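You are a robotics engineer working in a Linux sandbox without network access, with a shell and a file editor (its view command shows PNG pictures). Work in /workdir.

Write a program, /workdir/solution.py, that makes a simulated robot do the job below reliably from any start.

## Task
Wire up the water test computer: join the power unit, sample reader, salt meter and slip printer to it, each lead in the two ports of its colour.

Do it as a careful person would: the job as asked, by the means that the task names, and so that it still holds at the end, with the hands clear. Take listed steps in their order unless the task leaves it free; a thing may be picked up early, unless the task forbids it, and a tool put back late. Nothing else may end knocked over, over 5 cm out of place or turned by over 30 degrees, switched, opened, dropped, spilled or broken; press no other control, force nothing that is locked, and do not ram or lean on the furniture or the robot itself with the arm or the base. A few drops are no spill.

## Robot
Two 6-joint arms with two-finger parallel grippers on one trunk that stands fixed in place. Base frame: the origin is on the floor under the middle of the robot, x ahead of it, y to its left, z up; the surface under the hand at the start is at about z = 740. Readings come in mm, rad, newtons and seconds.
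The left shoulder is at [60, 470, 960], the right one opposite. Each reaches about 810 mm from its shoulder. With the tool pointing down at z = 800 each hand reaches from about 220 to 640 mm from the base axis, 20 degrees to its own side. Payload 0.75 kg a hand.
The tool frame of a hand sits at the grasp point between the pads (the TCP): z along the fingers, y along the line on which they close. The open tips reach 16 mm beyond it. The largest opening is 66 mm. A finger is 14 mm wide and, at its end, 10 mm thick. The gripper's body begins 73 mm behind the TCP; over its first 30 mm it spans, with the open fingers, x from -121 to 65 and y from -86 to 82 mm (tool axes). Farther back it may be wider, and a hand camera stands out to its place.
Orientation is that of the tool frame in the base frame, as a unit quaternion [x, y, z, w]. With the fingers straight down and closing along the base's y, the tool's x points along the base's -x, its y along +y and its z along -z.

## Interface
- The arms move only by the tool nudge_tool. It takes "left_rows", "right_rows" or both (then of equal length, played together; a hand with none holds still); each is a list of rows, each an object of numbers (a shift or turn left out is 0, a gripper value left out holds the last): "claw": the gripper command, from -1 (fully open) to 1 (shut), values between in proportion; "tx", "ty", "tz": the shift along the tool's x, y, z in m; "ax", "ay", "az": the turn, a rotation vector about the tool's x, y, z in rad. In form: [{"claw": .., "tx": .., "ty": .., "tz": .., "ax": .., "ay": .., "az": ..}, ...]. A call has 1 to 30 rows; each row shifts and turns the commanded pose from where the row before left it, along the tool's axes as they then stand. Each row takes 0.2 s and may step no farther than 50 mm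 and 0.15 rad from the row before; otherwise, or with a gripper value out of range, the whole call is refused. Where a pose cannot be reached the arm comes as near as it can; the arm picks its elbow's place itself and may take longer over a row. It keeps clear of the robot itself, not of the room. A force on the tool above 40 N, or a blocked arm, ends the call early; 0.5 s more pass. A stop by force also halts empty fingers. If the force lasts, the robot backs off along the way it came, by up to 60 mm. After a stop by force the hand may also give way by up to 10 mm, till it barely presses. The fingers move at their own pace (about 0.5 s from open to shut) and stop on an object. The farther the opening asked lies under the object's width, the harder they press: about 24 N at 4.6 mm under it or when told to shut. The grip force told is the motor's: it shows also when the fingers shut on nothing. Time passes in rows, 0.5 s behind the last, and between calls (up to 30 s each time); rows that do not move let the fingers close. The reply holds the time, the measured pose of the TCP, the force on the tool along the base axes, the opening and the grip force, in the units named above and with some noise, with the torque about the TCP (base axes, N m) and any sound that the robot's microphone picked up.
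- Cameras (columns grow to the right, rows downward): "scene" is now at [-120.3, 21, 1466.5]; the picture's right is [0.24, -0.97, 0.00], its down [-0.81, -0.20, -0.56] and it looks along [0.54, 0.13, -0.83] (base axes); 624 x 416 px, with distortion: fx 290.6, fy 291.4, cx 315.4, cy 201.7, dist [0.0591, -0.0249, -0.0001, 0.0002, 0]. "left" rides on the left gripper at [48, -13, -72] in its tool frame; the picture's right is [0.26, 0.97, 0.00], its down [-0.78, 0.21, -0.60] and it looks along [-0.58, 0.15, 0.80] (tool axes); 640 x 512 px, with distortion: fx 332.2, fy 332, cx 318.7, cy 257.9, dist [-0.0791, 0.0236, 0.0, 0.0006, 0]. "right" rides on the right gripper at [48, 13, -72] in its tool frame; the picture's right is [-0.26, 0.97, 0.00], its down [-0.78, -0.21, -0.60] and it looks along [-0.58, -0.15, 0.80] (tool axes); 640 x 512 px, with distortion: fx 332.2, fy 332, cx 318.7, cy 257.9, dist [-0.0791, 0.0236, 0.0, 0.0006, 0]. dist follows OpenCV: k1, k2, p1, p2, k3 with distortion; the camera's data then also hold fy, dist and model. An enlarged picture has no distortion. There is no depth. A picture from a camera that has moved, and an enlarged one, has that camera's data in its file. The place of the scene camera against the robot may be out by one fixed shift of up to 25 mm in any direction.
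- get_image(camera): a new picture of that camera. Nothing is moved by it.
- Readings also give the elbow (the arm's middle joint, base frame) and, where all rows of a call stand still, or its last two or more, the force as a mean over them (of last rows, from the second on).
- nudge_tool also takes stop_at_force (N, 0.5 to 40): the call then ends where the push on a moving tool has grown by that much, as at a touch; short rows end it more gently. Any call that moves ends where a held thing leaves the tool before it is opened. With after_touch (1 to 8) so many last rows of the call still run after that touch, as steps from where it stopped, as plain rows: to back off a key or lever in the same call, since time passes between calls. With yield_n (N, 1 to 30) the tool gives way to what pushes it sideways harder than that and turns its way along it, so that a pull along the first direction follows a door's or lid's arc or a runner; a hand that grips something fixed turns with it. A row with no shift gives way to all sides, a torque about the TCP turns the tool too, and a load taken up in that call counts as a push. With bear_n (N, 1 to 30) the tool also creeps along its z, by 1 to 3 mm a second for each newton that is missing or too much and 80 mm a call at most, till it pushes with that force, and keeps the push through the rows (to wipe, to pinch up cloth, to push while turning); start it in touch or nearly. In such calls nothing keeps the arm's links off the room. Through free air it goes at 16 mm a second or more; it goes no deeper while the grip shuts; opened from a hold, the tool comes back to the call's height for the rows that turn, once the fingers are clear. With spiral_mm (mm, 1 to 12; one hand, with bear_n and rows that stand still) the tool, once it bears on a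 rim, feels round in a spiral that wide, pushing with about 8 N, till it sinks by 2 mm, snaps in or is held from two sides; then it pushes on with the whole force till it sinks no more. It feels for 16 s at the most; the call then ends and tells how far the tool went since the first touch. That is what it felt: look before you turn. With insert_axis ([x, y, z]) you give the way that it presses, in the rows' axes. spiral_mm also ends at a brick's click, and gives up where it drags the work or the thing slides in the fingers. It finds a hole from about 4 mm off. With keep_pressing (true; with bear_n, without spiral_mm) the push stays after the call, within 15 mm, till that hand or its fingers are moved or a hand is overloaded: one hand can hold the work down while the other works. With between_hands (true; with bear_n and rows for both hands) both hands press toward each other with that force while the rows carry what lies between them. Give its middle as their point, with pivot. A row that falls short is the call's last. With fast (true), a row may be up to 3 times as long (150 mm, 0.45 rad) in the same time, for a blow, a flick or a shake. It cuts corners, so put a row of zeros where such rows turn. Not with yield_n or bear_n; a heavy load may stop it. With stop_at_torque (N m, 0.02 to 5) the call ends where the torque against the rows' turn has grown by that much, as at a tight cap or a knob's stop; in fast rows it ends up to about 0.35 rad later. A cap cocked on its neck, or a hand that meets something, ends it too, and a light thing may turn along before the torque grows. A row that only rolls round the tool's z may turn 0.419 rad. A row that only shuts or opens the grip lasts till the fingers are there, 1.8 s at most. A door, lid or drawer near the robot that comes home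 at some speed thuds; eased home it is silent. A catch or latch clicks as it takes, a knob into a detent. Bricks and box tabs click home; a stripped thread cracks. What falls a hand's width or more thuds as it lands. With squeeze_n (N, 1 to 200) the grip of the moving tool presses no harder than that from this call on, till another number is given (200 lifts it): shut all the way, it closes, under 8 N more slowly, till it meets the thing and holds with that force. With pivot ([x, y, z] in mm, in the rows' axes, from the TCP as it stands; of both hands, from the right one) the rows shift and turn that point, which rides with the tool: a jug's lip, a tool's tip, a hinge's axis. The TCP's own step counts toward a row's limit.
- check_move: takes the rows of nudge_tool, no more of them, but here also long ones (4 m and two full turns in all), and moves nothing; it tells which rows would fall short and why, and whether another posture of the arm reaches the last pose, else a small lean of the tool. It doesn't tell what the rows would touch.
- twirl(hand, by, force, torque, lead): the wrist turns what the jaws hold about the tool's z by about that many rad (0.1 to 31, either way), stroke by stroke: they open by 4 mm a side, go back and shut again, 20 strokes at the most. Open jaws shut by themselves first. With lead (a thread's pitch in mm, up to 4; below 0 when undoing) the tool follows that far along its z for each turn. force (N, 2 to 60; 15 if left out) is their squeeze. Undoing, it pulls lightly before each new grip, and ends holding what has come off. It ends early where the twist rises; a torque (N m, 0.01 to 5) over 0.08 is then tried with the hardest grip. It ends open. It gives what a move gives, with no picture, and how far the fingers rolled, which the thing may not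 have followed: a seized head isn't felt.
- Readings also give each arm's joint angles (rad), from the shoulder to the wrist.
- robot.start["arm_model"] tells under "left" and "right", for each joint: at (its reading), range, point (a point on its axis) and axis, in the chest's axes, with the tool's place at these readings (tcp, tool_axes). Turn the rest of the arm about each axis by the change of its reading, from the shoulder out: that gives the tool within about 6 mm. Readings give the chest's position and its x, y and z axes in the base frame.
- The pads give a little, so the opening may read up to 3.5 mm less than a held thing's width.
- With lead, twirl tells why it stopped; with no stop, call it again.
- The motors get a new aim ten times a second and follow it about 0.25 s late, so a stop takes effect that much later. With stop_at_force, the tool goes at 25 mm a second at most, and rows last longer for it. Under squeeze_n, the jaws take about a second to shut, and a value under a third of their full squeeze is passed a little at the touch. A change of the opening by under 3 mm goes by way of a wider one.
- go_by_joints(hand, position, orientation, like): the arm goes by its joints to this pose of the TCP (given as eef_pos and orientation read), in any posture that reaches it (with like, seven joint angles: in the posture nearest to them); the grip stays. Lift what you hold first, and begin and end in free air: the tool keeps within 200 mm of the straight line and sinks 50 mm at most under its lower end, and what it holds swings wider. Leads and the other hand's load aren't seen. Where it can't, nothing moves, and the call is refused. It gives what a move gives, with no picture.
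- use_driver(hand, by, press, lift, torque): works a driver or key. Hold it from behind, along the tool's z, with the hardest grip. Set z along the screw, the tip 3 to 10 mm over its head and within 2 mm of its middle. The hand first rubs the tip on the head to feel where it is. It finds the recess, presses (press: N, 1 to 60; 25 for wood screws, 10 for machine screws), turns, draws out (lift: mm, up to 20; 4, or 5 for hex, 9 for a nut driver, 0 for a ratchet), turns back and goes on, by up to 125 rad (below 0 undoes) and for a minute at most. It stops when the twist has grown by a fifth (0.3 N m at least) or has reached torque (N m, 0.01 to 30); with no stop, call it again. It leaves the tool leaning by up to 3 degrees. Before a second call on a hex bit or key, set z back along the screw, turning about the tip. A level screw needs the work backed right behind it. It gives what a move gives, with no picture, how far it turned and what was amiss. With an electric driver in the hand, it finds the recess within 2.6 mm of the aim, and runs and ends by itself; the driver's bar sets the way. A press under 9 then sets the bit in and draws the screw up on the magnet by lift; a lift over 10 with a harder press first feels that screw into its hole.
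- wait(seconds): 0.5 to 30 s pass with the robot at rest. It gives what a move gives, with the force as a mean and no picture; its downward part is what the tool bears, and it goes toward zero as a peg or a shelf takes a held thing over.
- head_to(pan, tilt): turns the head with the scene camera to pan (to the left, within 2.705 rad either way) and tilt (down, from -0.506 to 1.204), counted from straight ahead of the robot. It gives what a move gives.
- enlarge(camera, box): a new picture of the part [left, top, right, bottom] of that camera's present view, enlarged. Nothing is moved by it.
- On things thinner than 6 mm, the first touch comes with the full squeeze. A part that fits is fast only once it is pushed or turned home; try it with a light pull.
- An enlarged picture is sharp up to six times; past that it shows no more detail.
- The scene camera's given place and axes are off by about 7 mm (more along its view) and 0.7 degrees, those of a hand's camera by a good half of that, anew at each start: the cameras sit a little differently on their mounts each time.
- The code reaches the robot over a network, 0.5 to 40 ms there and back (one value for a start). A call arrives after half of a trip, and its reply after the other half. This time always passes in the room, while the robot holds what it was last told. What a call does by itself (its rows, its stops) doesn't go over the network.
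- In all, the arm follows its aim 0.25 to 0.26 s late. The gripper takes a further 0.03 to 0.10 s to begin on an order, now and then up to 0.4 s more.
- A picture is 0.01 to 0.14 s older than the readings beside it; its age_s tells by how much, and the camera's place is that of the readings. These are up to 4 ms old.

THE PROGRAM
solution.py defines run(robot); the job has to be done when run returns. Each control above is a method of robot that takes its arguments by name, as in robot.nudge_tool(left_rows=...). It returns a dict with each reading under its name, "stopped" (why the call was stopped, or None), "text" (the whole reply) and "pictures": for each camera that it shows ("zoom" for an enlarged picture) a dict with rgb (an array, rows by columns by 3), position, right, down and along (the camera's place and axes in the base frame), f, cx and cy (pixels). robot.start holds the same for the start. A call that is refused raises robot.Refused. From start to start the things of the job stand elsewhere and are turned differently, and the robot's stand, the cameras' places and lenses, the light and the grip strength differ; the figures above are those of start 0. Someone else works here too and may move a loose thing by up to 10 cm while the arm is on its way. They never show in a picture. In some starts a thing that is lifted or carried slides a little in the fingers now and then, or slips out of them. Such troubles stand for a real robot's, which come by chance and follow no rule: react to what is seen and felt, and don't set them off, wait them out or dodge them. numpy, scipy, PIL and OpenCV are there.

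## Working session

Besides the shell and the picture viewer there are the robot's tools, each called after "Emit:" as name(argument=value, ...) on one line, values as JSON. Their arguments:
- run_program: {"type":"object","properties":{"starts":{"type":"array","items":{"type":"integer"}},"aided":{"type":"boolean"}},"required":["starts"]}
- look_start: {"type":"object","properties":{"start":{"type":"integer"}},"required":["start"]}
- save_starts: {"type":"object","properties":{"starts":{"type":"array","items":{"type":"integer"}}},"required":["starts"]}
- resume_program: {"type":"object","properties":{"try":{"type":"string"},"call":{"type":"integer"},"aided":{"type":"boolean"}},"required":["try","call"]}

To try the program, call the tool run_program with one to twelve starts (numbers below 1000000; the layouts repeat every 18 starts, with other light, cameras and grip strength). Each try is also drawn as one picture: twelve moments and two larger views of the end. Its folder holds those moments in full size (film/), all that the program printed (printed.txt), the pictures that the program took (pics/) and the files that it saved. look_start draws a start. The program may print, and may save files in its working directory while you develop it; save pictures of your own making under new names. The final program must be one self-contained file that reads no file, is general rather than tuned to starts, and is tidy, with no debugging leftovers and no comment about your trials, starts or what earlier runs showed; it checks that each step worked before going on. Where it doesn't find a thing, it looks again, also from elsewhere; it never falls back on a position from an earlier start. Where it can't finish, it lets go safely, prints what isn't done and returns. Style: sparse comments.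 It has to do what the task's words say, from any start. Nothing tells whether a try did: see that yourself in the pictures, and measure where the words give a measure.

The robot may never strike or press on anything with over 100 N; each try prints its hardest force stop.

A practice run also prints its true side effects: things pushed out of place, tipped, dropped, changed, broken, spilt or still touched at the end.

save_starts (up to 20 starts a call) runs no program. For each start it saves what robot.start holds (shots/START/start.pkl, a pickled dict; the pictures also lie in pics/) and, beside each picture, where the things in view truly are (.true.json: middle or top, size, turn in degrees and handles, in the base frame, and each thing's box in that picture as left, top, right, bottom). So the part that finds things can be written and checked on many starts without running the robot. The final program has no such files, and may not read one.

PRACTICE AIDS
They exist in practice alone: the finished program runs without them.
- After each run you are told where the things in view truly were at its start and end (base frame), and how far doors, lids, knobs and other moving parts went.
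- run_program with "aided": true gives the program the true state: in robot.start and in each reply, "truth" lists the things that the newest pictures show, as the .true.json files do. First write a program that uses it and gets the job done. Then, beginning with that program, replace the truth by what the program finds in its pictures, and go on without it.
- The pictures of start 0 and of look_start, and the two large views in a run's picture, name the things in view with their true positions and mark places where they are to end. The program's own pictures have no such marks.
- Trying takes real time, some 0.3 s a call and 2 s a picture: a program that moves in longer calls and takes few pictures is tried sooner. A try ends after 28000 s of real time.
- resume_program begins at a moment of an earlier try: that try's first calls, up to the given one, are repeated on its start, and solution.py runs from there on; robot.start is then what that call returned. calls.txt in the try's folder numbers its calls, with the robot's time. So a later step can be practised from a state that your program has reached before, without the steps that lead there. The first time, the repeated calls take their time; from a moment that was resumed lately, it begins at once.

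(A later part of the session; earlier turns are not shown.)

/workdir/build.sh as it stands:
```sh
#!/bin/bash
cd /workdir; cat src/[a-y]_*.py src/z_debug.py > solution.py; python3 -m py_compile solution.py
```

```bash
cd /workdir && cat src/c_arm.py src/d_bench.py
```

```text
PARK = (290, 480, 980)
CRUISE = 818.0


class Arm:
    """One arm: kinematics, moves that allow for the joints' friction, and its camera."""

    def __init__(self, robot, side):
        self.robot, self.side = robot, side
        self.sign = 1 if side == "left" else -1
        model, chest = robot.start["arm_model"][side], np.array(robot.start["chest position"])
        self.used = [i for i, axis in enumerate(model["axis"]) if np.any(axis)]
        self.zero, self.limits, self.axes, self.points = (
            np.array(model[key], float)[self.used] for key in ("at", "range", "axis", "point"))
        self.axes, self.points = unit(self.axes), self.points + chest
        self.zero_tool = pose(model["tcp"] + chest, Rotation.from_matrix(np.transpose(model["tool_axes"])).as_matrix())
        # A joint moves only while its command leads it by more than these amounts (rad; falling, rising).
        self.lag = np.array([[-2.5, -24, -5, -3, -3, -1.5], [2.5, 11, 5, 3, 3, 1.5]]) / 1000
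        self.lens = robot.start["pictures"][side]
        self.mount = None
        # From the scene camera's frame to the frame of this arm's readings.
        self.frame = np.eye(4)
        self.held, self.snapped = None, False
        self.read(robot.start)
        self.command = self.tool

    def forward(self, joints):
        T, axes, points = np.eye(4), [], []
        for axis, point, angle in zip(self.axes, self.points, joints - self.zero):
            axes.append(T[:3, :3] @ axis)
            points.append(apply(T, point))
            R = cv2.Rodrigues(axis * angle)[0]
            T = T @ pose(point - R @ point, R)
        T = T @ self.zero_tool
        return T, np.vstack([np.cross(axes, T[:3, 3] - points).T, np.transpose(axes)])

    def solve(self, target, seed=None):
        """Joint angles for a tool pose, and by how many mm they miss it."""
        joints = np.array(self.joints if seed is None else seed, float)
        weight = np.repeat([1, 200], 3)
        for _ in range(40):
            T, J = self.forward(joints)
            miss = np.r_[target[:3, 3] - T[:3, 3], cv2.Rodrigues(target[:3, :3] @ T[:3, :3].T)[0].ravel()] * weight
            if np.linalg.norm(miss) < 0.01:
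                break
            J = J * weight[:, None]
            step = J.T @ np.linalg.solve(J @ J.T + 9 * np.eye(6), miss)
            joints = np.clip(joints + step * min(1, 0.4 / np.abs(step).max()), *self.limits.T)
        return joints, np.linalg.norm(miss)

    def strain(self, tools):
        """How awkward these tool poses are for the joints and for the plate that the arms stand on."""
        shoulder, elbow, wrist = self.points[[1, 2, 4]]
        upper, fore, hand = np.linalg.norm([elbow - shoulder, wrist - elbow, self.zero_tool[:3, 3] - wrist], axis=1)
        along = tools[:, :3, 2]
        way = tools[:, :3, 3] - hand * along - shoulder
        span, out = np.linalg.norm(way, axis=1), unit(way * [1, 1, 0])
        slope = np.arcsin(way[:, 2] / span) - np.arccos(np.clip((span ** 2 + fore ** 2 - upper ** 2) / (2 * span * fore), -1, 1))
        outward, sideways = np.sum(along * out, 1), np.abs(np.cross(out, along)[:, 2])
        ahead = outward * np.cos(slope) + along[:, 2] * np.sin(slope)
        bend = outward * np.sin(slope) - along[:, 2] * np.cos(slope)
        yaw = wrap(heading(tools) + 180)
        roll = np.maximum(np.abs(yaw - np.degrees(np.arctan2(out[:, 1], out[:, 0]))), np.abs(yaw) + 20)
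        body = apply(tools, HAND)
        plate = np.minimum(190 - body[..., 0], 850 - body[..., 2]).max(1)
        return (excess((span / (upper + fore) - 0.92) / 0.018) + excess((0.3 - bend - 0.5 * sideways) / 0.08)
                + excess((-0.2 - ahead) / 0.06) + excess((roll - 105) / 14) + excess(plate / 5))

    def read(self, reply):
        self.tool = pose(reply[self.side + "_eef_pos"], Rotation.from_quat(reply[self.side + "_orientation"]).as_matrix())
        self.width = reply[self.side + "_width"]
        self.joints = self.solve(self.tool, np.array(reply[self.side + "_joint angles"])[self.used])[0]

    def lead(self):
        """How far each joint's command is ahead of the joint."""
        return self.solve(self.command)[0] - self.joints

    def rows(self, path, pace=25.0):
        rows, last = [], self.command
        for target in path:
            start, swing = last, to_vector(inv(last) @ target)[3:]
            way = target[:3, 3] - start[:3, 3]
            count = int(max(np.linalg.norm(way) / pace, np.linalg.norm(swing) / max(0.12, pace / 400))) + 1
            for share in np.arange(1, count + 1) / count:
                now = pose(start[:3, 3] + share * way, start[:3, :3] @ Rotation.from_rotvec(share * swing).as_matrix())
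                step = to_vector(inv(last) @ now) / [1000, 1000, 1000, 1, 1, 1]
                rows.append(dict(zip(("tx", "ty", "tz", "ax", "ay", "az"), step.tolist())))
                last = now
        return rows

    def can_follow(self, path):
        try:
            return "fall short" not in self.robot.check_move(**{self.side + "_rows": self.rows(path, 250)[:30]})["text"]
        except self.robot.Refused:
            return False

    def send(self, rows, **options):
        try:
            reply = self.robot.nudge_tool(**{self.side + "_rows": rows}, **options)
        except self.robot.Refused as refusal:
            raise Trouble(f"the {self.side} arm refused a move: {refusal}")
        self.read(reply)
        self.snapped |= "snap" in "".join(line for line in reply["text"].splitlines() if "heard" in line)
        if reply["stopped"] or "commanded pose" in reply["text"]:
            self.command = self.tool
        if self.held is not None and self.width < 11:
            self.held = None
            raise Trouble("the plug slipped out of the fingers")
        return reply["stopped"]

    def drive(self, path, pace=25.0, opening=None):
        """Commands these poses in turn, as they are."""
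        rows = self.rows(path, pace)
        if opening is not None:
            rows[0]["claw"] = 1 - opening / 33
        self.command = path[-1]
        for first in range(0, len(rows), 30):
            stopped = self.send(rows[first:first + 30])
            if stopped:
                raise Trouble(f"the {self.side} arm was stopped: {stopped}")

    def aim(self, target, seed=None):
        """The command that brings the joints to this pose in spite of their friction."""
        start = self.joints if seed is None else seed
        goal = self.solve(target, start)[0]
        way = goal - start
        lead = np.where(way > 0, self.lag[1], self.lag[0])
        if seed is None:
            lead = np.where(np.abs(way) < 0.0012, np.clip(self.lead(), *self.lag), lead)
        return target @ inv(self.forward(goal)[0]) @ self.forward(goal + lead)[0], goal

    def move(self, *targets, pace=25.0, opening=None):
        path, seed = [], None
        for target in targets:
            command, goal = self.aim(target, seed)
            path.append(command)
            before, seed = self.joints if seed is None else seed, goal
        self.drive(path, pace, opening)
        if distance(self.tool, targets[-1]) > 30:
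            self.command = self.tool
            raise Trouble(f"the {self.side} arm fell short")
        self.learn_lag(self.joints - before)

    def learn_lag(self, way):
        lead = self.lead()
        for j in range(6 if abs(self.joints[4]) > 0.25 else 3):
            moved = abs(way[j]) > 0.0025
            edge = int(way[j] > 0 if moved else lead[j] > self.lag[:, j].mean())
            change = lead[j] - self.lag[edge, j]
            if moved or change * (2 * edge - 1) > 0:
                self.lag[edge if j == 1 else slice(None), j] += (0.5 if moved else 0.9) * np.clip(change, -0.015, 0.015)

    def settle(self, target, tolerance, tries=3):
        """Moves to the pose and corrects till the miss along each base axis is within tolerance."""
        for _ in range(tries):
            self.move(target)
            note("miss", self.tool[:3, 3] - target[:3, 3])
            if np.all(np.abs(self.tool[:3, 3] - target[:3, 3]) < tolerance):
                return

    def travel(self, target, opening=None):
        """Goes there by way of a height that clears the leads."""
        path = [raised(T, max(0, CRUISE - T[2, 3])) for T in (self.tool, target)] + [target]
        self.move(*(T for T, before in zip(path, [self.tool] + path) if T is target or not np.allclose(T, before)),
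                  pace=35, opening=opening)

    def park(self):
        home = pose(np.multiply(PARK, (1, self.sign, 1))) @ hand_axes(0, 0)
        if distance(self.tool, home) > 25:
            self.move(raised(self.tool, max(0, 850 - self.tool[2, 3])), home, pace=45)

    def grip(self, opening):
        if opening:
            self.held = None
        return self.send([{"claw": 1 - opening / 33}])

    def picture(self, box):
        return self.robot.enlarge(camera=self.side, box=[int(v) for v in box])["pictures"]["zoom"]

    def calibrate(self):
        """Finds where the camera truly sits from how it sees the fingers against the table."""
        best = -1
        for yaw in (0, -45, 45):
            self.move(pose((330, 200 * self.sign, 905)) @ hand_axes(yaw, -10), pace=40, opening=34)
            shots = []
            for opening in (34, 66):
                self.grip(opening)
                view = View(self.picture((120, 80, 520, 400)))
                view.camera = inv(self.tool) @ view.given
                shots.append((view, self.width))
            mount, support = fit_mount(shots)
            note("calibration", self.side, support, to_vector(inv(view.camera) @ mount))
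            if support > best:
                best, self.mount = support, mount
            if best > 0.85:
                return

    def look(self, point, radius):
        """A view round this point, so many mm to each side, with the fingers masked."""
        c = apply(inv(self.tool @ self.mount), point)
        size = np.array(self.lens["rgb"].shape[1::-1])
        scale = self.lens["f"] / max(c[2], 30)
        half = size / 2 * np.clip(2 * radius * scale / size[1], 1 / 6, 1)
        middle = np.clip(c[:2] * scale + [self.lens["cx"], self.lens["cy"]], half, size - half)
        view = View(self.picture(np.r_[middle - half, middle + half]), self.tool @ self.mount)
        view.hide_fingers(self.tool, self.width)
        return view


class Port:
    def __init__(self, colour, place):
        self.colour, self.place = colour, place
        self.on_computer = self.filled = False
        self.failures = 0

    def __str__(self):
        return f"the {self.colour} port of the {'computer' if self.on_computer else DEVICES[self.colour]}"


class Bench:
    """What the cameras show of ports and leads, in the scene camera's frame."""

    def __init__(self, robot, arms):
        self.robot, self.arms = robot, arms
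        self.ports, self.views, self.loose = [], [], {}
        # What the hand cameras saw from close by: (colour, pose, whether a plug lay there).
        self.sightings = []

    def ports_of(self, colour):
        return sorted((p for p in self.ports if p.colour == colour), key=lambda p: p.place[1, 3])

    def depth(self, points):
        """How far behind the devices' faces these points lie."""
        xs, ys = np.transpose([p.place[:2, 3] for p in self.ports])
        return points[..., 0] - xs[np.argmin(np.abs(points[..., 1:2] - ys), -1)]

    def on_table(self, points):
        ys, depth = [p.place[1, 3] for p in self.ports], self.depth(points)
        return (depth < -18) & (depth > -360) & (points[..., 1] > min(ys) - 170) & (points[..., 1] < max(ys) + 200)

    def crowding(self, tools):
        """How close the hand comes to table, devices and seated plugs in these tool poses."""
        body = apply(tools, HAND)
        room = body[..., 2] - TABLE - 12
        for port in self.ports:
            x, y = np.moveaxis(body[..., :2] - port.place[:2, 3], -1, 0)
            half, top = (50, COMPUTER_TOP) if port.on_computer else (80, DEVICE_TOP[port.colour])
            top = np.where(port.on_computer & (x > 95), 1020, np.minimum(top, 845 + x))
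            room = np.where((np.abs(y) < half) & (x > -10), np.minimum(room, body[..., 2] - top), room)
            if port.filled:
                room = np.where((np.abs(y) < 32) & (x > -55), np.minimum(room, body[..., 2] - 785), room)
        fingers = apply(tools, np.vstack([finger(side, 30) for side in (-1, 1)]))
        return excess((15 - room.min(1)) / 5) + excess((self.depth(fingers).max(1) + 8) / 2.5)

    def scene_views(self, x, ys=(390, 30, -330), half=(84, 56)):
        for arm in self.arms:
            arm.park()
        middles = self.scene.project([[x, y, TABLE] for y in ys])
        boxes = np.clip(np.hstack([middles - half, middles + half]), 0, np.tile(self.scene.size, 2))
        return [View(self.robot.enlarge(camera="scene", box=[int(v) for v in box])["pictures"]["zoom"]) for box in boxes]

    def hand_views(self, stands):
        """Views from above the table's near side, from each (sideways offset, tilt) of each arm."""
        views = []
        for arm in self.arms:
            for y, tilt in stands:
                arm.move(pose((285, y * arm.sign, 935)) @ hand_axes(0, tilt), pace=45, opening=66)
                views.append(arm.look(arm.tool[:3, 3], 500))
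                views[-1].camera = inv(arm.frame) @ views[-1].camera
            arm.park()
        return views

    def find_ports(self):
        found, views = {}, []
        for attempt in range(4):
            if attempt < 3:
                self.robot.head_to(pan=0.03 + 0.05 * attempt, tilt=0.95 - 0.04 * attempt)
                self.scene = View(self.robot.get_image(camera="scene")["pictures"]["scene"])
                views += self.scene_views(520) if attempt == 0 else self.scene_views(540, range(-450, 600, 200), (60, 40))
            else:
                views += self.hand_views(((400, 0), (200, 0)))
            found = {c: distinct([f for view in views for f in search_ports(view, c) if f[0] > 0.85], 70) for c in COLOURS}
            if all(len(pair) >= 2 for pair in found.values()):
                break
        self.ports = [Port(c, place) for c, pair in found.items() if len(pair) >= 2 for _, place in pair[:2]]
        if not self.ports:
            raise Trouble("no pair of ports was found")
        middle = np.median([p.place[1, 3] for p in self.ports])
        for colour in {p.colour for p in self.ports}:
            min(self.ports_of(colour), key=lambda p: abs(p.place[1, 3] - middle)).on_computer = True
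        note("ports", [p.place for p in self.ports])

    def check_ports(self):
        """Follows ports that have moved, and notices plugs that have come out."""
        for colour in COLOURS:
            free = distinct([f for view in self.views for f in search_ports(view, colour)], 30)
            for port in self.ports_of(colour):
                score, place = max((f for f in free if distance(f[1], port.place) < 125), key=lambda f: f[0], default=(0, None))
                if port.filled and score: note("filled port scores", str(port), score)
                if score > 1.1:
                    if port.filled: note("CAME OUT", str(port))
                    port.filled = False
                    if distance(place, port.place) > 6:
                        note("PORT MOVED", str(port), place)
                        port.place = pose(place[:3, 3], port.place[:3, :3])

    def find_plugs(self, views, colour):
        found = distinct([f for view in views for f in search_plugs(view, colour, self.on_table)], 28)
        for seen_colour, seen, there in self.sightings:
            for k, (score, plug) in enumerate(found):
                if seen_colour == colour and distance(seen, plug) < 20:
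                    found[k] = (max(score, 0.75), seen) if there else (score - 0.2, plug)
        return sorted(found, key=lambda f: -f[0])

    def survey(self):
        """Looks the bench over; where plugs are missing, the hands look too."""
        self.views = self.scene_views(np.median([p.place[0, 3] for p in self.ports]) - 105)
        self.check_ports()
        extra = []
        for colour in COLOURS:
            wanted = sum(not p.filled for p in self.ports_of(colour))
            found = self.find_plugs(self.views, colour) if wanted else []
            if sum(score > 0.7 for score, _ in found) < wanted:
                extra = extra or self.hand_views(((400, -25), (140, -25)))
                found = self.find_plugs(self.views + extra, colour)
            if wanted: note("loose", colour, found[:3])
            self.loose[colour] = sorted((plug for score, plug in found[:wanted] if score > 0.5), key=lambda T: T[1, 3])

    def crossings(self, pair):
        """Where these two leads cross, as (upper colour, place), the farthest from the robot first."""
        kept = []
        for view in self.views + self.hand_views(((130, -35),)):
            for upper, lower, place in search_crossings(view, self.on_table):
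                if {upper, lower} == set(pair) and all(np.linalg.norm(place - other) > 35 for _, other in kept):
                    kept.append((upper, place))
        return sorted(kept, key=lambda crossing: -crossing[1][0])

    def clear_spots(self):
        """Poses at which a plug could be laid down, and how crowded each is."""
        taken = np.max([table_map(view, view.likeness(c, 0.6)) for view in self.views for c in COLOURS], 0) > 0.6
        room = ndimage.distance_transform_edt(~(taken & self.on_table(MAP))) * MAP_STEP
        places = MAP[::12, ::12].reshape(-1, 3) * [1, 1, 0] + [0, 0, TABLE + BODY[2]]
        depth = self.depth(places)
        places = places[(depth < -65) & (depth > -240) & self.on_table(places + [0, 120, 0]) & self.on_table(places - [0, 120, 0])]
        spots = np.tile([turn(z=yaw) for yaw in range(-90, 91, 18)], (len(places), 1, 1, 1))
        spots[..., :3, 3] = places[:, None]
        spots = spots.reshape(-1, 4, 4)
        along = apply(spots, np.array([[x, 0, 0] for x in (-22, -8, 8, 22)], float))
        room = sample_at(room, (along[..., 1::-1] - MAP[0, 0, 1::-1]) / MAP_STEP).min(1)
        return spots, excess((34 - room) / 8) + (heading(spots) / 50) ** 2
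```

```bash
cd /workdir && cat src/e_hands.py src/f_job.py src/z_debug.py
```

```text
STAND_OFF = 50.0


def grasp_frame(tilt, flip=0):
    """The tool's pose in the plug's frame."""
    return shift(-1, 0, -2.5) @ hand_axes(flip, tilt) @ shift(z=-16)


def strain(bench, arm, tools):
    """How awkward these tool poses of the scene frame are; beyond AWKWARD they are not to be tried."""
    tools = np.reshape(tools, (-1, 4, 4))
    return arm.strain(arm.frame @ tools) + bench.crowding(tools)


def register(bench, arm):
    """Ties the arm's frame to the scene camera's by looking at a port."""
    for port in sorted(bench.ports, key=lambda p: abs(p.place[1, 3] - 190 * arm.sign))[:3]:
        arm.travel(port.place @ shift(-95, 0, 35) @ hand_axes(0, 20), opening=66)
        fit = fit_port(arm.look(port.place[:3, 3], 70), port.colour, port.place, 40, (30, 30, 30, 5, 5, 8))
        note("register", arm.side, fit.pose[:3, 3] - port.place[:3, 3], fit.support)
        if fit.support > 0.7:
            arm.frame = pose(fit.pose[:3, 3] - port.place[:3, 3])
            return


def sight_plug(bench, arm, colour, guess, grasp):
    """Finds the plug from above. Gives its pose, and where along it the fingers can come down."""
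    arm.travel(raised(guess @ grasp, 55), opening=62)
    for radius in (70, 160):
        view = arm.look(guess[:3, 3], radius)
        near = lambda p: np.linalg.norm(p - guess[:3, 3]) < 0.7 * radius and bench.on_table(apply(inv(arm.frame), p))
        found = [f for f in search_plugs(view, colour, near, guess[:3, 3], guess[2, 3]) if f[0] > 0.58]
        if found:
            break
    else:
        bench.sightings.append((colour, inv(arm.frame) @ guess, False))
        raise Trouble(f"no {colour} plug lies where it was seen")
    score, plug = max(found, key=lambda f: f[0] - distance(f[1], guess) / 250)
    fit = fit_plug(view, colour, plug)
    plug = level(fit.pose)
    note("plug", colour, score, fit.support, to_vector(inv(guess) @ fit.pose))
    if distance(plug, guess) > 45 or strain(bench, arm, inv(arm.frame) @ plug @ grasp)[0] > 1.5 * AWKWARD:
        bench.sightings.append((colour, inv(arm.frame) @ plug, True))
        raise Trouble(f"the {colour} plug lies otherwise than it seemed")
    places = np.arange(-47, 32, 2.0)
    return plug, places, clutter_along(view, colour, plug, places)


def pick(bench, arm, colour, guess, grasp, wary):
    """Takes a lying plug; leads that lie across it are combed off first."""
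    plug, places, clutter = sight_plug(bench, arm, colour, arm.frame @ guess, grasp)
    arm.move(raised(plug @ grasp, 24), opening=32)
    fit = fit_plug(arm.look(plug[:3, 3], 36), colour, plug, (3, 3, 3, 4, 5, 4))
    note("plug2", to_vector(inv(plug) @ fit.pose), fit.support, "clutter", clutter[::3].astype(int).tolist())
    if fit.support > 0.4:
        plug = level(fit.pose)
    at = lambda x: plug @ shift(x + 1) @ grasp
    if wary or clutter[places == -1][0] > 14:
        fits = strain(bench, arm, [inv(arm.frame) @ at(x) for x in places]) < 1.5 * AWKWARD
        start = places[np.argmin(clutter + 1000 * ~fits + np.abs(places - (24 if wary % 3 == 2 else -27)) / 2)]
        end = max(places[fits].max(), -1) if start < 0 else max(places[fits].min(), -21)
        note("COMB", start, end)
        arm.move(raised(at(start), 24), raised(at(start), 3))
        arm.settle(at(start), (2.5, 2, 1.2))
        arm.move(at(end), pace=8)
    else:
        arm.move(raised(at(-1), 3))
    arm.settle(at(-1), (2.2, 2.2, 1.3))
    if arm.grip(0):
        arm.grip(30)
        arm.move(raised(at(-1), 3))
        arm.grip(0)
    note("grip", arm.width)
    if not 12.5 < arm.width < 19.3:
        raise Trouble(f"the fingers did not close cleanly on the {colour} plug")
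    # The pads centre the plug and square it up.
    off = to_vector(grasp @ inv(arm.tool) @ plug)
    arm.held = inv(grasp) @ from_vector(off * [1, 0, 1, 0, 1, 0])
    bench.sightings = [s for s in bench.sightings if s[0] != colour]
    return arm.width < 15.4


def lay_down(arm, spot):
    target = arm.frame @ spot @ inv(arm.held)
    arm.travel(raised(target, 10))
    arm.move(raised(target, -2), pace=6)
    arm.drive([arm.tool])
    arm.grip(32)
    arm.move(raised(arm.tool, 40))


def line_up(bench, arm, port):
    """Brings the pin to the mouth of the port, by sight of both. Gives the port's pose."""
    colour, place = port.colour, arm.frame @ port.place
    at = lambda gap: place @ shift(-gap - BODY[0] - PIN[colour][0]) @ inv(arm.held)
    arm.travel(at(STAND_OFF))
    plug = arm.tool @ arm.held
    fit = fit_held(arm.look(plug[:3, 3], 36), colour, plug, search=True)
    note("held", to_vector(inv(plug) @ fit.pose), fit.support, fit.count)
    if fit.support > 0.45:
        arm.held = inv(arm.tool) @ fit.pose
    for radius, reach in ((50, 16), (110, 45)):
        view = arm.look(place[:3, 3], radius)
        view.hide_plug(arm.tool @ arm.held, colour)
        fit = fit_port(view, colour, place, reach, (reach, reach, reach, 3, 3, 6))
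        note("port", to_vector(inv(place) @ fit.pose), fit.support, fit.count)
        if fit.support > 0.55:
            break
    else:
        raise Trouble(f"{port} is not where it was seen")
    place = fit.pose
    port.place = pose(port.place[:3, 3]) @ turn(z=heading(place))
    if strain(bench, arm, port.place @ inv(level(place)) @ at(-PIN[colour][0]))[0] > 2 * AWKWARD:
        raise Trouble(f"the {colour} plug sits badly in the fingers")
    for gap in (24, 11, 4):
        arm.move(at(gap))
        view = arm.look(apply(place, [-16 - gap / 2, 0, 0]), 34 + gap / 2)
        plug = arm.tool @ arm.held
        fit = fit_held(view, colour, plug)
        slid = distance(*(T @ shift(BODY[0] + PIN[colour][0]) for T in (plug, fit.pose)))
        note("held", to_vector(inv(plug) @ fit.pose), fit.support, fit.count, slid)
        if fit.support > 0.7 and slid > 1.2:
            arm.held = inv(arm.tool) @ fit.pose
        view.hide_plug(arm.tool @ arm.held, colour)
        fit = fit_port(view, colour, place, 5, (4, 4, 4, 2, 2, 2))
        note("near", to_vector(inv(place) @ fit.pose), fit.support, fit.count, "tip", to_vector(inv(fit.pose) @ arm.tool @ arm.held @ shift(BODY[0] + PIN[colour][0])))
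        if fit.support > 0.55:
            place = fit.pose
    arm.settle(at(2.5), (2.2, 1.0, 1.0))
    return place


def insert(bench, arm, port):
    """Pushes the held plug in till it snaps, and lets go."""
    for attempt in range(3):
        place = line_up(bench, arm, port)
        axis = (arm.tool[:3, :3].T @ place[:3, 0]).tolist()
        gap = lambda: -apply(inv(place) @ arm.tool @ arm.held, [BODY[0], 0, 0])[0]
        arm.snapped = False
        for force in (12, 18, 24):
            arm.send([{}] * 5, bear_n=force, spiral_mm=3 + attempt, insert_axis=axis)
            note("push", force, gap(), arm.snapped)
            if arm.snapped or gap() > PIN[port.colour][0] - 2.5:
                break
        if arm.snapped:
            port.filled = True
            arm.frame = pose(place[:3, 3] - port.place[:3, 3])
            arm.drive([arm.tool])
            arm.grip(32)
            arm.move(raised(arm.tool, 40))
            return
        arm.move(shift(*(-(30 - gap()) * place[:3, 0])) @ arm.tool, pace=6)
    raise Trouble(f"the plug did not snap into {port}")


def recover(bench, arm):
    """Lays down whatever is held, clear of the devices, and parks the arm."""
    try:
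        if arm.held is not None:
            plug = inv(arm.frame) @ level(arm.tool @ arm.held)
            back = shift(min(0, -80 - bench.depth(plug[:3, 3])))
            arm.move(back @ arm.tool, pace=8)
            lay_down(arm, raised(back @ plug, TABLE + BODY[2] - plug[2, 3]))
    except Trouble:
        pass
    for _ in range(3):
        try:
            arm.grip(34)
            return arm.park()
        except Trouble:
            continue


AWKWARD = 10.0
PORT_TILTS = (14, 20, 26, 32, 38, 44)
RELAY_TILTS = (-15, 0, 14, 26, 38)
LEAD_REACH = 400.0


class Job:
    def __init__(self, robot):
        self.arms = [Arm(robot, side) for side in ("left", "right")]
        self.bench = Bench(robot, self.arms)
        self.relayed = None
        self.unhookings = 0
        self.apart = self.tangled = None

    def cost(self, arm, tools):
        cost = strain(self.bench, arm, tools)
        return cost + 100 * (cost > AWKWARD)

    def direct_ways(self, plugs, port):
        """Each arm and grasp, with what it costs to take each of these plugs straight to the port."""
        for arm, tilt in itertools.product(self.arms, PORT_TILTS):
            grasp = grasp_frame(tilt)
            at_port = self.cost(arm, [port.place @ shift(-gap) @ grasp for gap in (BODY[0], STAND_OFF + 25)]).max()
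            if at_port < 150:
                yield at_port + self.cost(arm, plugs @ grasp) + ((tilt - 17) / 16) ** 2, arm, grasp

    def relay_ways(self, plug, port, wanted=None):
        """Each arm and grasp, with the best spot to lay the plug down at and the cost of that."""
        spots, costs = self.bench.clear_spots()
        ends = [p.place for p in self.bench.ports_of(port.colour) if p.filled] + self.bench.loose[port.colour]
        costs += excess((distance(spots, max(ends, key=lambda T: distance(T, plug))) - LEAD_REACH + 60) / 20)
        costs += distance(spots, plug) / 150
        if wanted:
            costs += wanted(spots)
        else:
            costs += np.min([np.full(len(spots), 300)] + [way[0] for way in self.direct_ways(spots, port)], 0)
        best = np.argsort(costs)[:1500]
        spots, costs = spots[best], costs[best]
        for arm, tilt, flip in itertools.product(self.arms, RELAY_TILTS, (0, 180)):
            grasp = grasp_frame(tilt, flip)
            at_plug = self.cost(arm, plug @ grasp)[0]
            if at_plug < 100:
                swing = np.abs(wrap(heading(spots) + flip) - wrap(heading(plug) + flip))
                total = costs + 2 * self.cost(arm, spots @ grasp) + 300 * (swing > 160)
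                yield at_plug + total.min() + ((tilt - 14) / 16) ** 2 + flip / 90 + 6, arm, grasp, spots[np.argmin(total)]

    def plan(self, plug, port, wanted=None):
        """The arm, its grasp, and the spot to relay the plug to if it cannot go straight to the port."""
        ways = [] if wanted else [(cost[0], arm, grasp, None) for cost, arm, grasp in self.direct_ways(plug[None], port) if cost[0] < 100]
        if min((way[0] for way in ways), default=np.inf) > 7 or port.failures > 2:
            ways += self.relay_ways(plug, port, wanted)
        luck = np.random.default_rng(port.failures)
        ways.sort(key=lambda way: way[0] + luck.uniform(0, 2 * port.failures))
        for cost, arm, grasp, spot in ways[:10]:
            goal = port.place @ shift(-BODY[0]) if spot is None else spot
            start, end = (arm.frame @ T @ grasp for T in (plug, goal))
            if arm.can_follow([raised(start, 60), start, raised(start, 60), raised(end, 30), end]):
                note("plan", str(port), plug, arm.side, "tilt", np.degrees(np.arcsin(grasp[0, 2])), "cost", cost, "spot", spot)
                return arm, grasp, spot
        raise Trouble(f"no arm reaches the {port.colour} plug")

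    def carry(self, plug, port, wanted=None):
        arm, grasp, spot = self.plan(plug, port, wanted)
        self.relayed = None
        try:
            on_side = pick(self.bench, arm, port.colour, plug, grasp, port.failures)
            if on_side: note("ON SIDE")
            if spot is None:
                insert(self.bench, arm, port)
            else:
                lay_down(arm, spot)
                self.relayed = None if wanted else (spot, port)
        except Trouble:
            recover(self.bench, arm)
            raise

    def far_pair(self):
        """The two leads whose ports lie farthest apart: hooked together, they would not reach."""
        spans = {c: [p.place[1, 3] for p in self.bench.ports_of(c)] for c in COLOURS if self.bench.ports_of(c)}
        pairs = [pair for pair in itertools.combinations(spans, 2)
                 if max(spans[pair[0]][0] - spans[pair[1]][1], spans[pair[1]][0] - spans[pair[0]][1]) > 100]
        return pairs[0] if pairs else None

    def inner_end(self, colour, other):
        """The lead's loose plug and open port on the side of the other lead."""
        side = -1 if self.bench.ports_of(other)[0].place[1, 3] > self.bench.ports_of(colour)[0].place[1, 3] else 0
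        return self.bench.loose[colour][side], [p for p in self.bench.ports_of(colour) if not p.filled][side]

    def untangle(self):
        """The move that frees the first of the two far leads from the second, if it needs one."""
        first, second = self.apart
        if not (self.bench.loose[first] and self.bench.loose[second]):
            return None
        uppers = [upper for upper, _ in self.bench.crossings(self.apart)]
        note("crossings", uppers)
        if len(set(uppers)) == 2 and self.unhookings < 3:
            self.unhookings += 1
            upper, lower = self.apart if uppers[0] == first else self.apart[::-1]
            plug, port = self.inner_end(upper, lower)
            across = inv(self.inner_end(lower, upper)[0])
            side = -np.sign((across @ plug)[1, 3])
            return plug, port, lambda spots: ((side * (across @ spots)[:, 1, 3] - 70) / 8) ** 2
        if uppers.count(second) % 2:
            return self.inner_end(second, first)
        return None

    def next_move(self):
        """Each lead's short way first; the leads are then completed in the order of their devices."""
        bench, moves = self.bench, []
        if self.relayed:
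            spot, port = self.relayed
            for plug in bench.loose[port.colour]:
                if distance(plug, spot) < 50 and not port.filled:
                    return plug, port
        if self.tangled:
            move = self.untangle()
            if move and move[1].failures < 4:
                return move
            self.tangled = False
        for rank, colour in enumerate(COLOURS):
            plugs, ports = bench.loose[colour], [p for p in bench.ports_of(colour) if not p.filled]
            pairs = zip(plugs, ports) if len(plugs) == len(ports) else itertools.product(plugs, ports)
            turn_of = rank + 1 if len(ports) == 1 else 0
            if self.apart and colour == self.apart[1]:
                turn_of = max(turn_of, COLOURS.index(self.apart[0]) + 1.5)
            moves += [(1000 * turn_of + distance(plug, port.place) + 5000 * (port.failures // 3), plug, port)
                      for plug, port in pairs if port.failures < 8]
        return min(moves, key=lambda move: move[0])[1:] if moves else None

    def work(self):
        bench = self.bench
        for arm in self.arms:
            arm.park()
        for arm in self.arms:
            arm.calibrate()
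            arm.park()
        bench.find_ports()
        for arm in self.arms:
            register(bench, arm)
            arm.park()
        self.apart = self.far_pair()
        self.tangled = self.apart is not None
        idle = 0
        for _ in range(45):
            move = None
            try:
                bench.survey()
                move = self.next_move()
                if move:
                    self.carry(*move)
            except Trouble as trouble:
                print(f"Trouble: {trouble}.")
                if move:
                    move[1].failures += 1
                else:
                    for arm in self.arms:
                        recover(bench, arm)
                continue
            idle = 0 if move else idle + 1
            if idle > 2 or idle and all(p.filled for p in bench.ports):
                return

    def report(self):
        missing = [str(p) for p in self.bench.ports if not p.filled]
        missing += [f"the {c} ports (not found)" for c in COLOURS if not self.bench.ports_of(c)]
        print("Not done: no plug in " + ", ".join(missing) + "." if missing else "All four leads are plugged in.")


def run(robot):
    job = Job(robot)
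    try:
        job.work()
    except Trouble as trouble:
        print(f"Trouble: {trouble}.")
    for arm in job.arms:
        recover(job.bench, arm)
    job.report()


import os, pickle, time
np.set_printoptions(suppress=True, linewidth=200, precision=1)
_calls = [0]; _pics = [0]


def _fmt(a):
    if isinstance(a, np.ndarray):
        if a.shape == (4, 4): return "<%d %d %d y%d>" % (*a[:3, 3], heading(a))
        if a.shape == (6,) and np.abs(a[3:]).max() < 3.2 and not getattr(a, "raw", 0): a = a * [1, 1, 1, 57.3, 57.3, 57.3]
        return "[" + " ".join("%.1f" % v for v in a.ravel()) + "]"
    if isinstance(a, (float, np.floating)): return "%.2f" % a
    if isinstance(a, (list, tuple)): return "(" + ", ".join(_fmt(x) for x in a) + ")"
    return str(a)


def note(*a):
    print("#%d p%d" % (_calls[0], _pics[0]), *[_fmt(x) for x in a], flush=True)


def extra(r):
    return [l for l in r["text"].split("\n") if not l.startswith(("left", "right", "chest", "head", "clock"))]


_fit = Fit.__init__; _last = []
def _fit2(self, start, parts, *a, **k):
    _fit(self, start, parts, *a, **k)
    view = parts[0][0]
    if getattr(view, "number", None) is None: return
    img = getattr(view, "drawn", None)
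    if img is None:
        img = view.drawn = (255 * (np.clip(view.rgb[..., ::-1], 0, 255) / 255) ** 0.75).astype(np.uint8).copy()
    img = img.copy()
    for v, _, o in parts:
        if v is view:
            px = v.project(apply(self.pose, o(v, self.pose)[0]))
            for p, s in zip(px, v.shows(px)):
                cv2.circle(img, tuple(np.clip(p * 4, -1e5, 1e5).astype(int).tolist()), 5, (0, 255, 0) if s else (255, 0, 255), -1, shift=2)
    cv2.putText(img, "p%d s%.2f" % (view.number, self.support), (5, 25), 0, 0.8, (0, 255, 255), 2)
    cv2.imwrite("dbg/%03d.jpg" % view.number, img)
Fit.__init__ = _fit2

_look = Arm.look
def _look2(self, *a, **k):
    v = _look(self, *a, **k); _pics[0] += 1; v.number = _pics[0]
    cv2.imwrite("dbg/%03d.jpg" % v.number, np.clip(v.rgb[..., ::-1], 0, 255).astype(np.uint8))
    pickle.dump(dict(pic=_last[0], camera=v.camera, tool=self.tool, width=self.width, side=self.side), open("dbg/%03d.pkl" % v.number, "wb"))
    return v
Arm.look = _look2


class _Robot:
    def __init__(self, r): self.r = r; self.start = r.start; self.Refused = r.Refused
    def __getattr__(self, n):
        f = getattr(self.r, n)
        def g(**k):
            _calls[0] += 1
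            out = f(**k)
            if n == "enlarge": _last[:] = [out["pictures"]["zoom"]]
            if n in ("nudge_tool", "go_by_joints", "wait") and extra(out): note("!!", str(extra(out)).replace("; the commanded pose is now the measured one", "")[:260])
            if n == "check_move" and "short" in out["text"]: note("check", out["text"][:130])
            if n == "enlarge" and k["camera"] == "scene": pickle.dump(_last[0], open("dbg/s%03d.pkl" % _calls[0], "wb"))
            return out
        return g


_run = run
def run(robot):
    os.makedirs("dbg", exist_ok=True)
    import sys
    out = sys.stdout; sys.stdout = open("log.txt", "w")
    try: _run(_Robot(robot))
    finally:
        sys.stdout.close(); sys.stdout = out
        print("".join(l for l in open("log.txt") if not l.startswith("#"))[-900:])
```

```bash
cd /workdir && ./build.sh
```

```text
(no output)
```

Emit:
run_program(starts=[0])

```text
start 0: the program ran to its end; ended at 599 s after 478 calls; force stops 9, the hardest at 40 N; side effects: none; picture: runs/012_start0/film.png
truly, at the start (base frame, mm): blue lead middle [258.0, 400.0, 743.0]; blue plug middle [399.0, 420.0, 747.0], turned -115.0 degrees; blue plug middle [335.0, 280.0, 747.0], turned -115.0 degrees; black lead middle [325.0, 88.0, 743.0]; black plug middle [395.0, 211.0, 747.0], turned -60.0 degrees; black plug middle [469.0, 77.0, 747.0], turned -66.0 degrees; yellow lead middle [286.0, 43.0, 744.0]; yellow plug middle [386.0, 149.0, 747.0], turned -75.0 degrees; yellow plug middle [424.0, -1.0, 747.0], turned -76.0 degrees; red lead middle [306.0, -227.0, 743.0]; red plug middle [431.0, -154.0, 747.0], turned -92.0 degrees; red plug middle [426.0, -308.0, 747.0], turned -92.0 degrees; sample reader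 middle [578.0, 295.0, 791.0], turned -90.0 degrees; salt meter middle [605.0, -172.0, 780.0], turned -90.0 degrees; test computer middle [605.0, 50.0, 877.0], turned -90.0 degrees
truly, at the end (base frame, mm): blue lead middle [403.0, 165.0, 755.0]; blue plug middle [487.0, 295.0, 780.0], turned -89.0 degrees; blue plug middle [515.0, 19.0, 780.0], turned -91.0 degrees; black lead middle [403.0, 280.0, 761.0]; black plug middle [485.0, 441.0, 780.0], turned -80.0 degrees; black plug middle [515.0, 143.0, 780.0], turned -91.0 degrees; yellow lead middle [416.0, -174.0, 774.0]; yellow plug middle [515.0, -317.0, 781.0], turned -87.0 degrees; yellow plug middle [517.0, -43.0, 780.0], turned -90.0 degrees; red lead middle [408.0, -49.0, 757.0]; red plug middle [517.0, 80.0, 780.0], turned -89.0 degrees; red plug middle [517.0, -171.0, 780.0], turned -90.0 degrees; reagent tablet box middle [350.0, 740.0, 748.0], turned 7.0 degrees; power unit middle [575.0, 453.0, 783.0], turned -83.0 degrees; sample reader middle [578.0, 295.0, 791.0], turned -90.0 degrees; slip printer middle [605.0, -315.0, 805.0], turned -89.0 degrees
Trouble: the plug did not snap into the yellow port of the computer.
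Trouble: the fingers did not close cleanly on the blue plug.
Trouble: the left arm fell short.
All four leads are plugged in.
```

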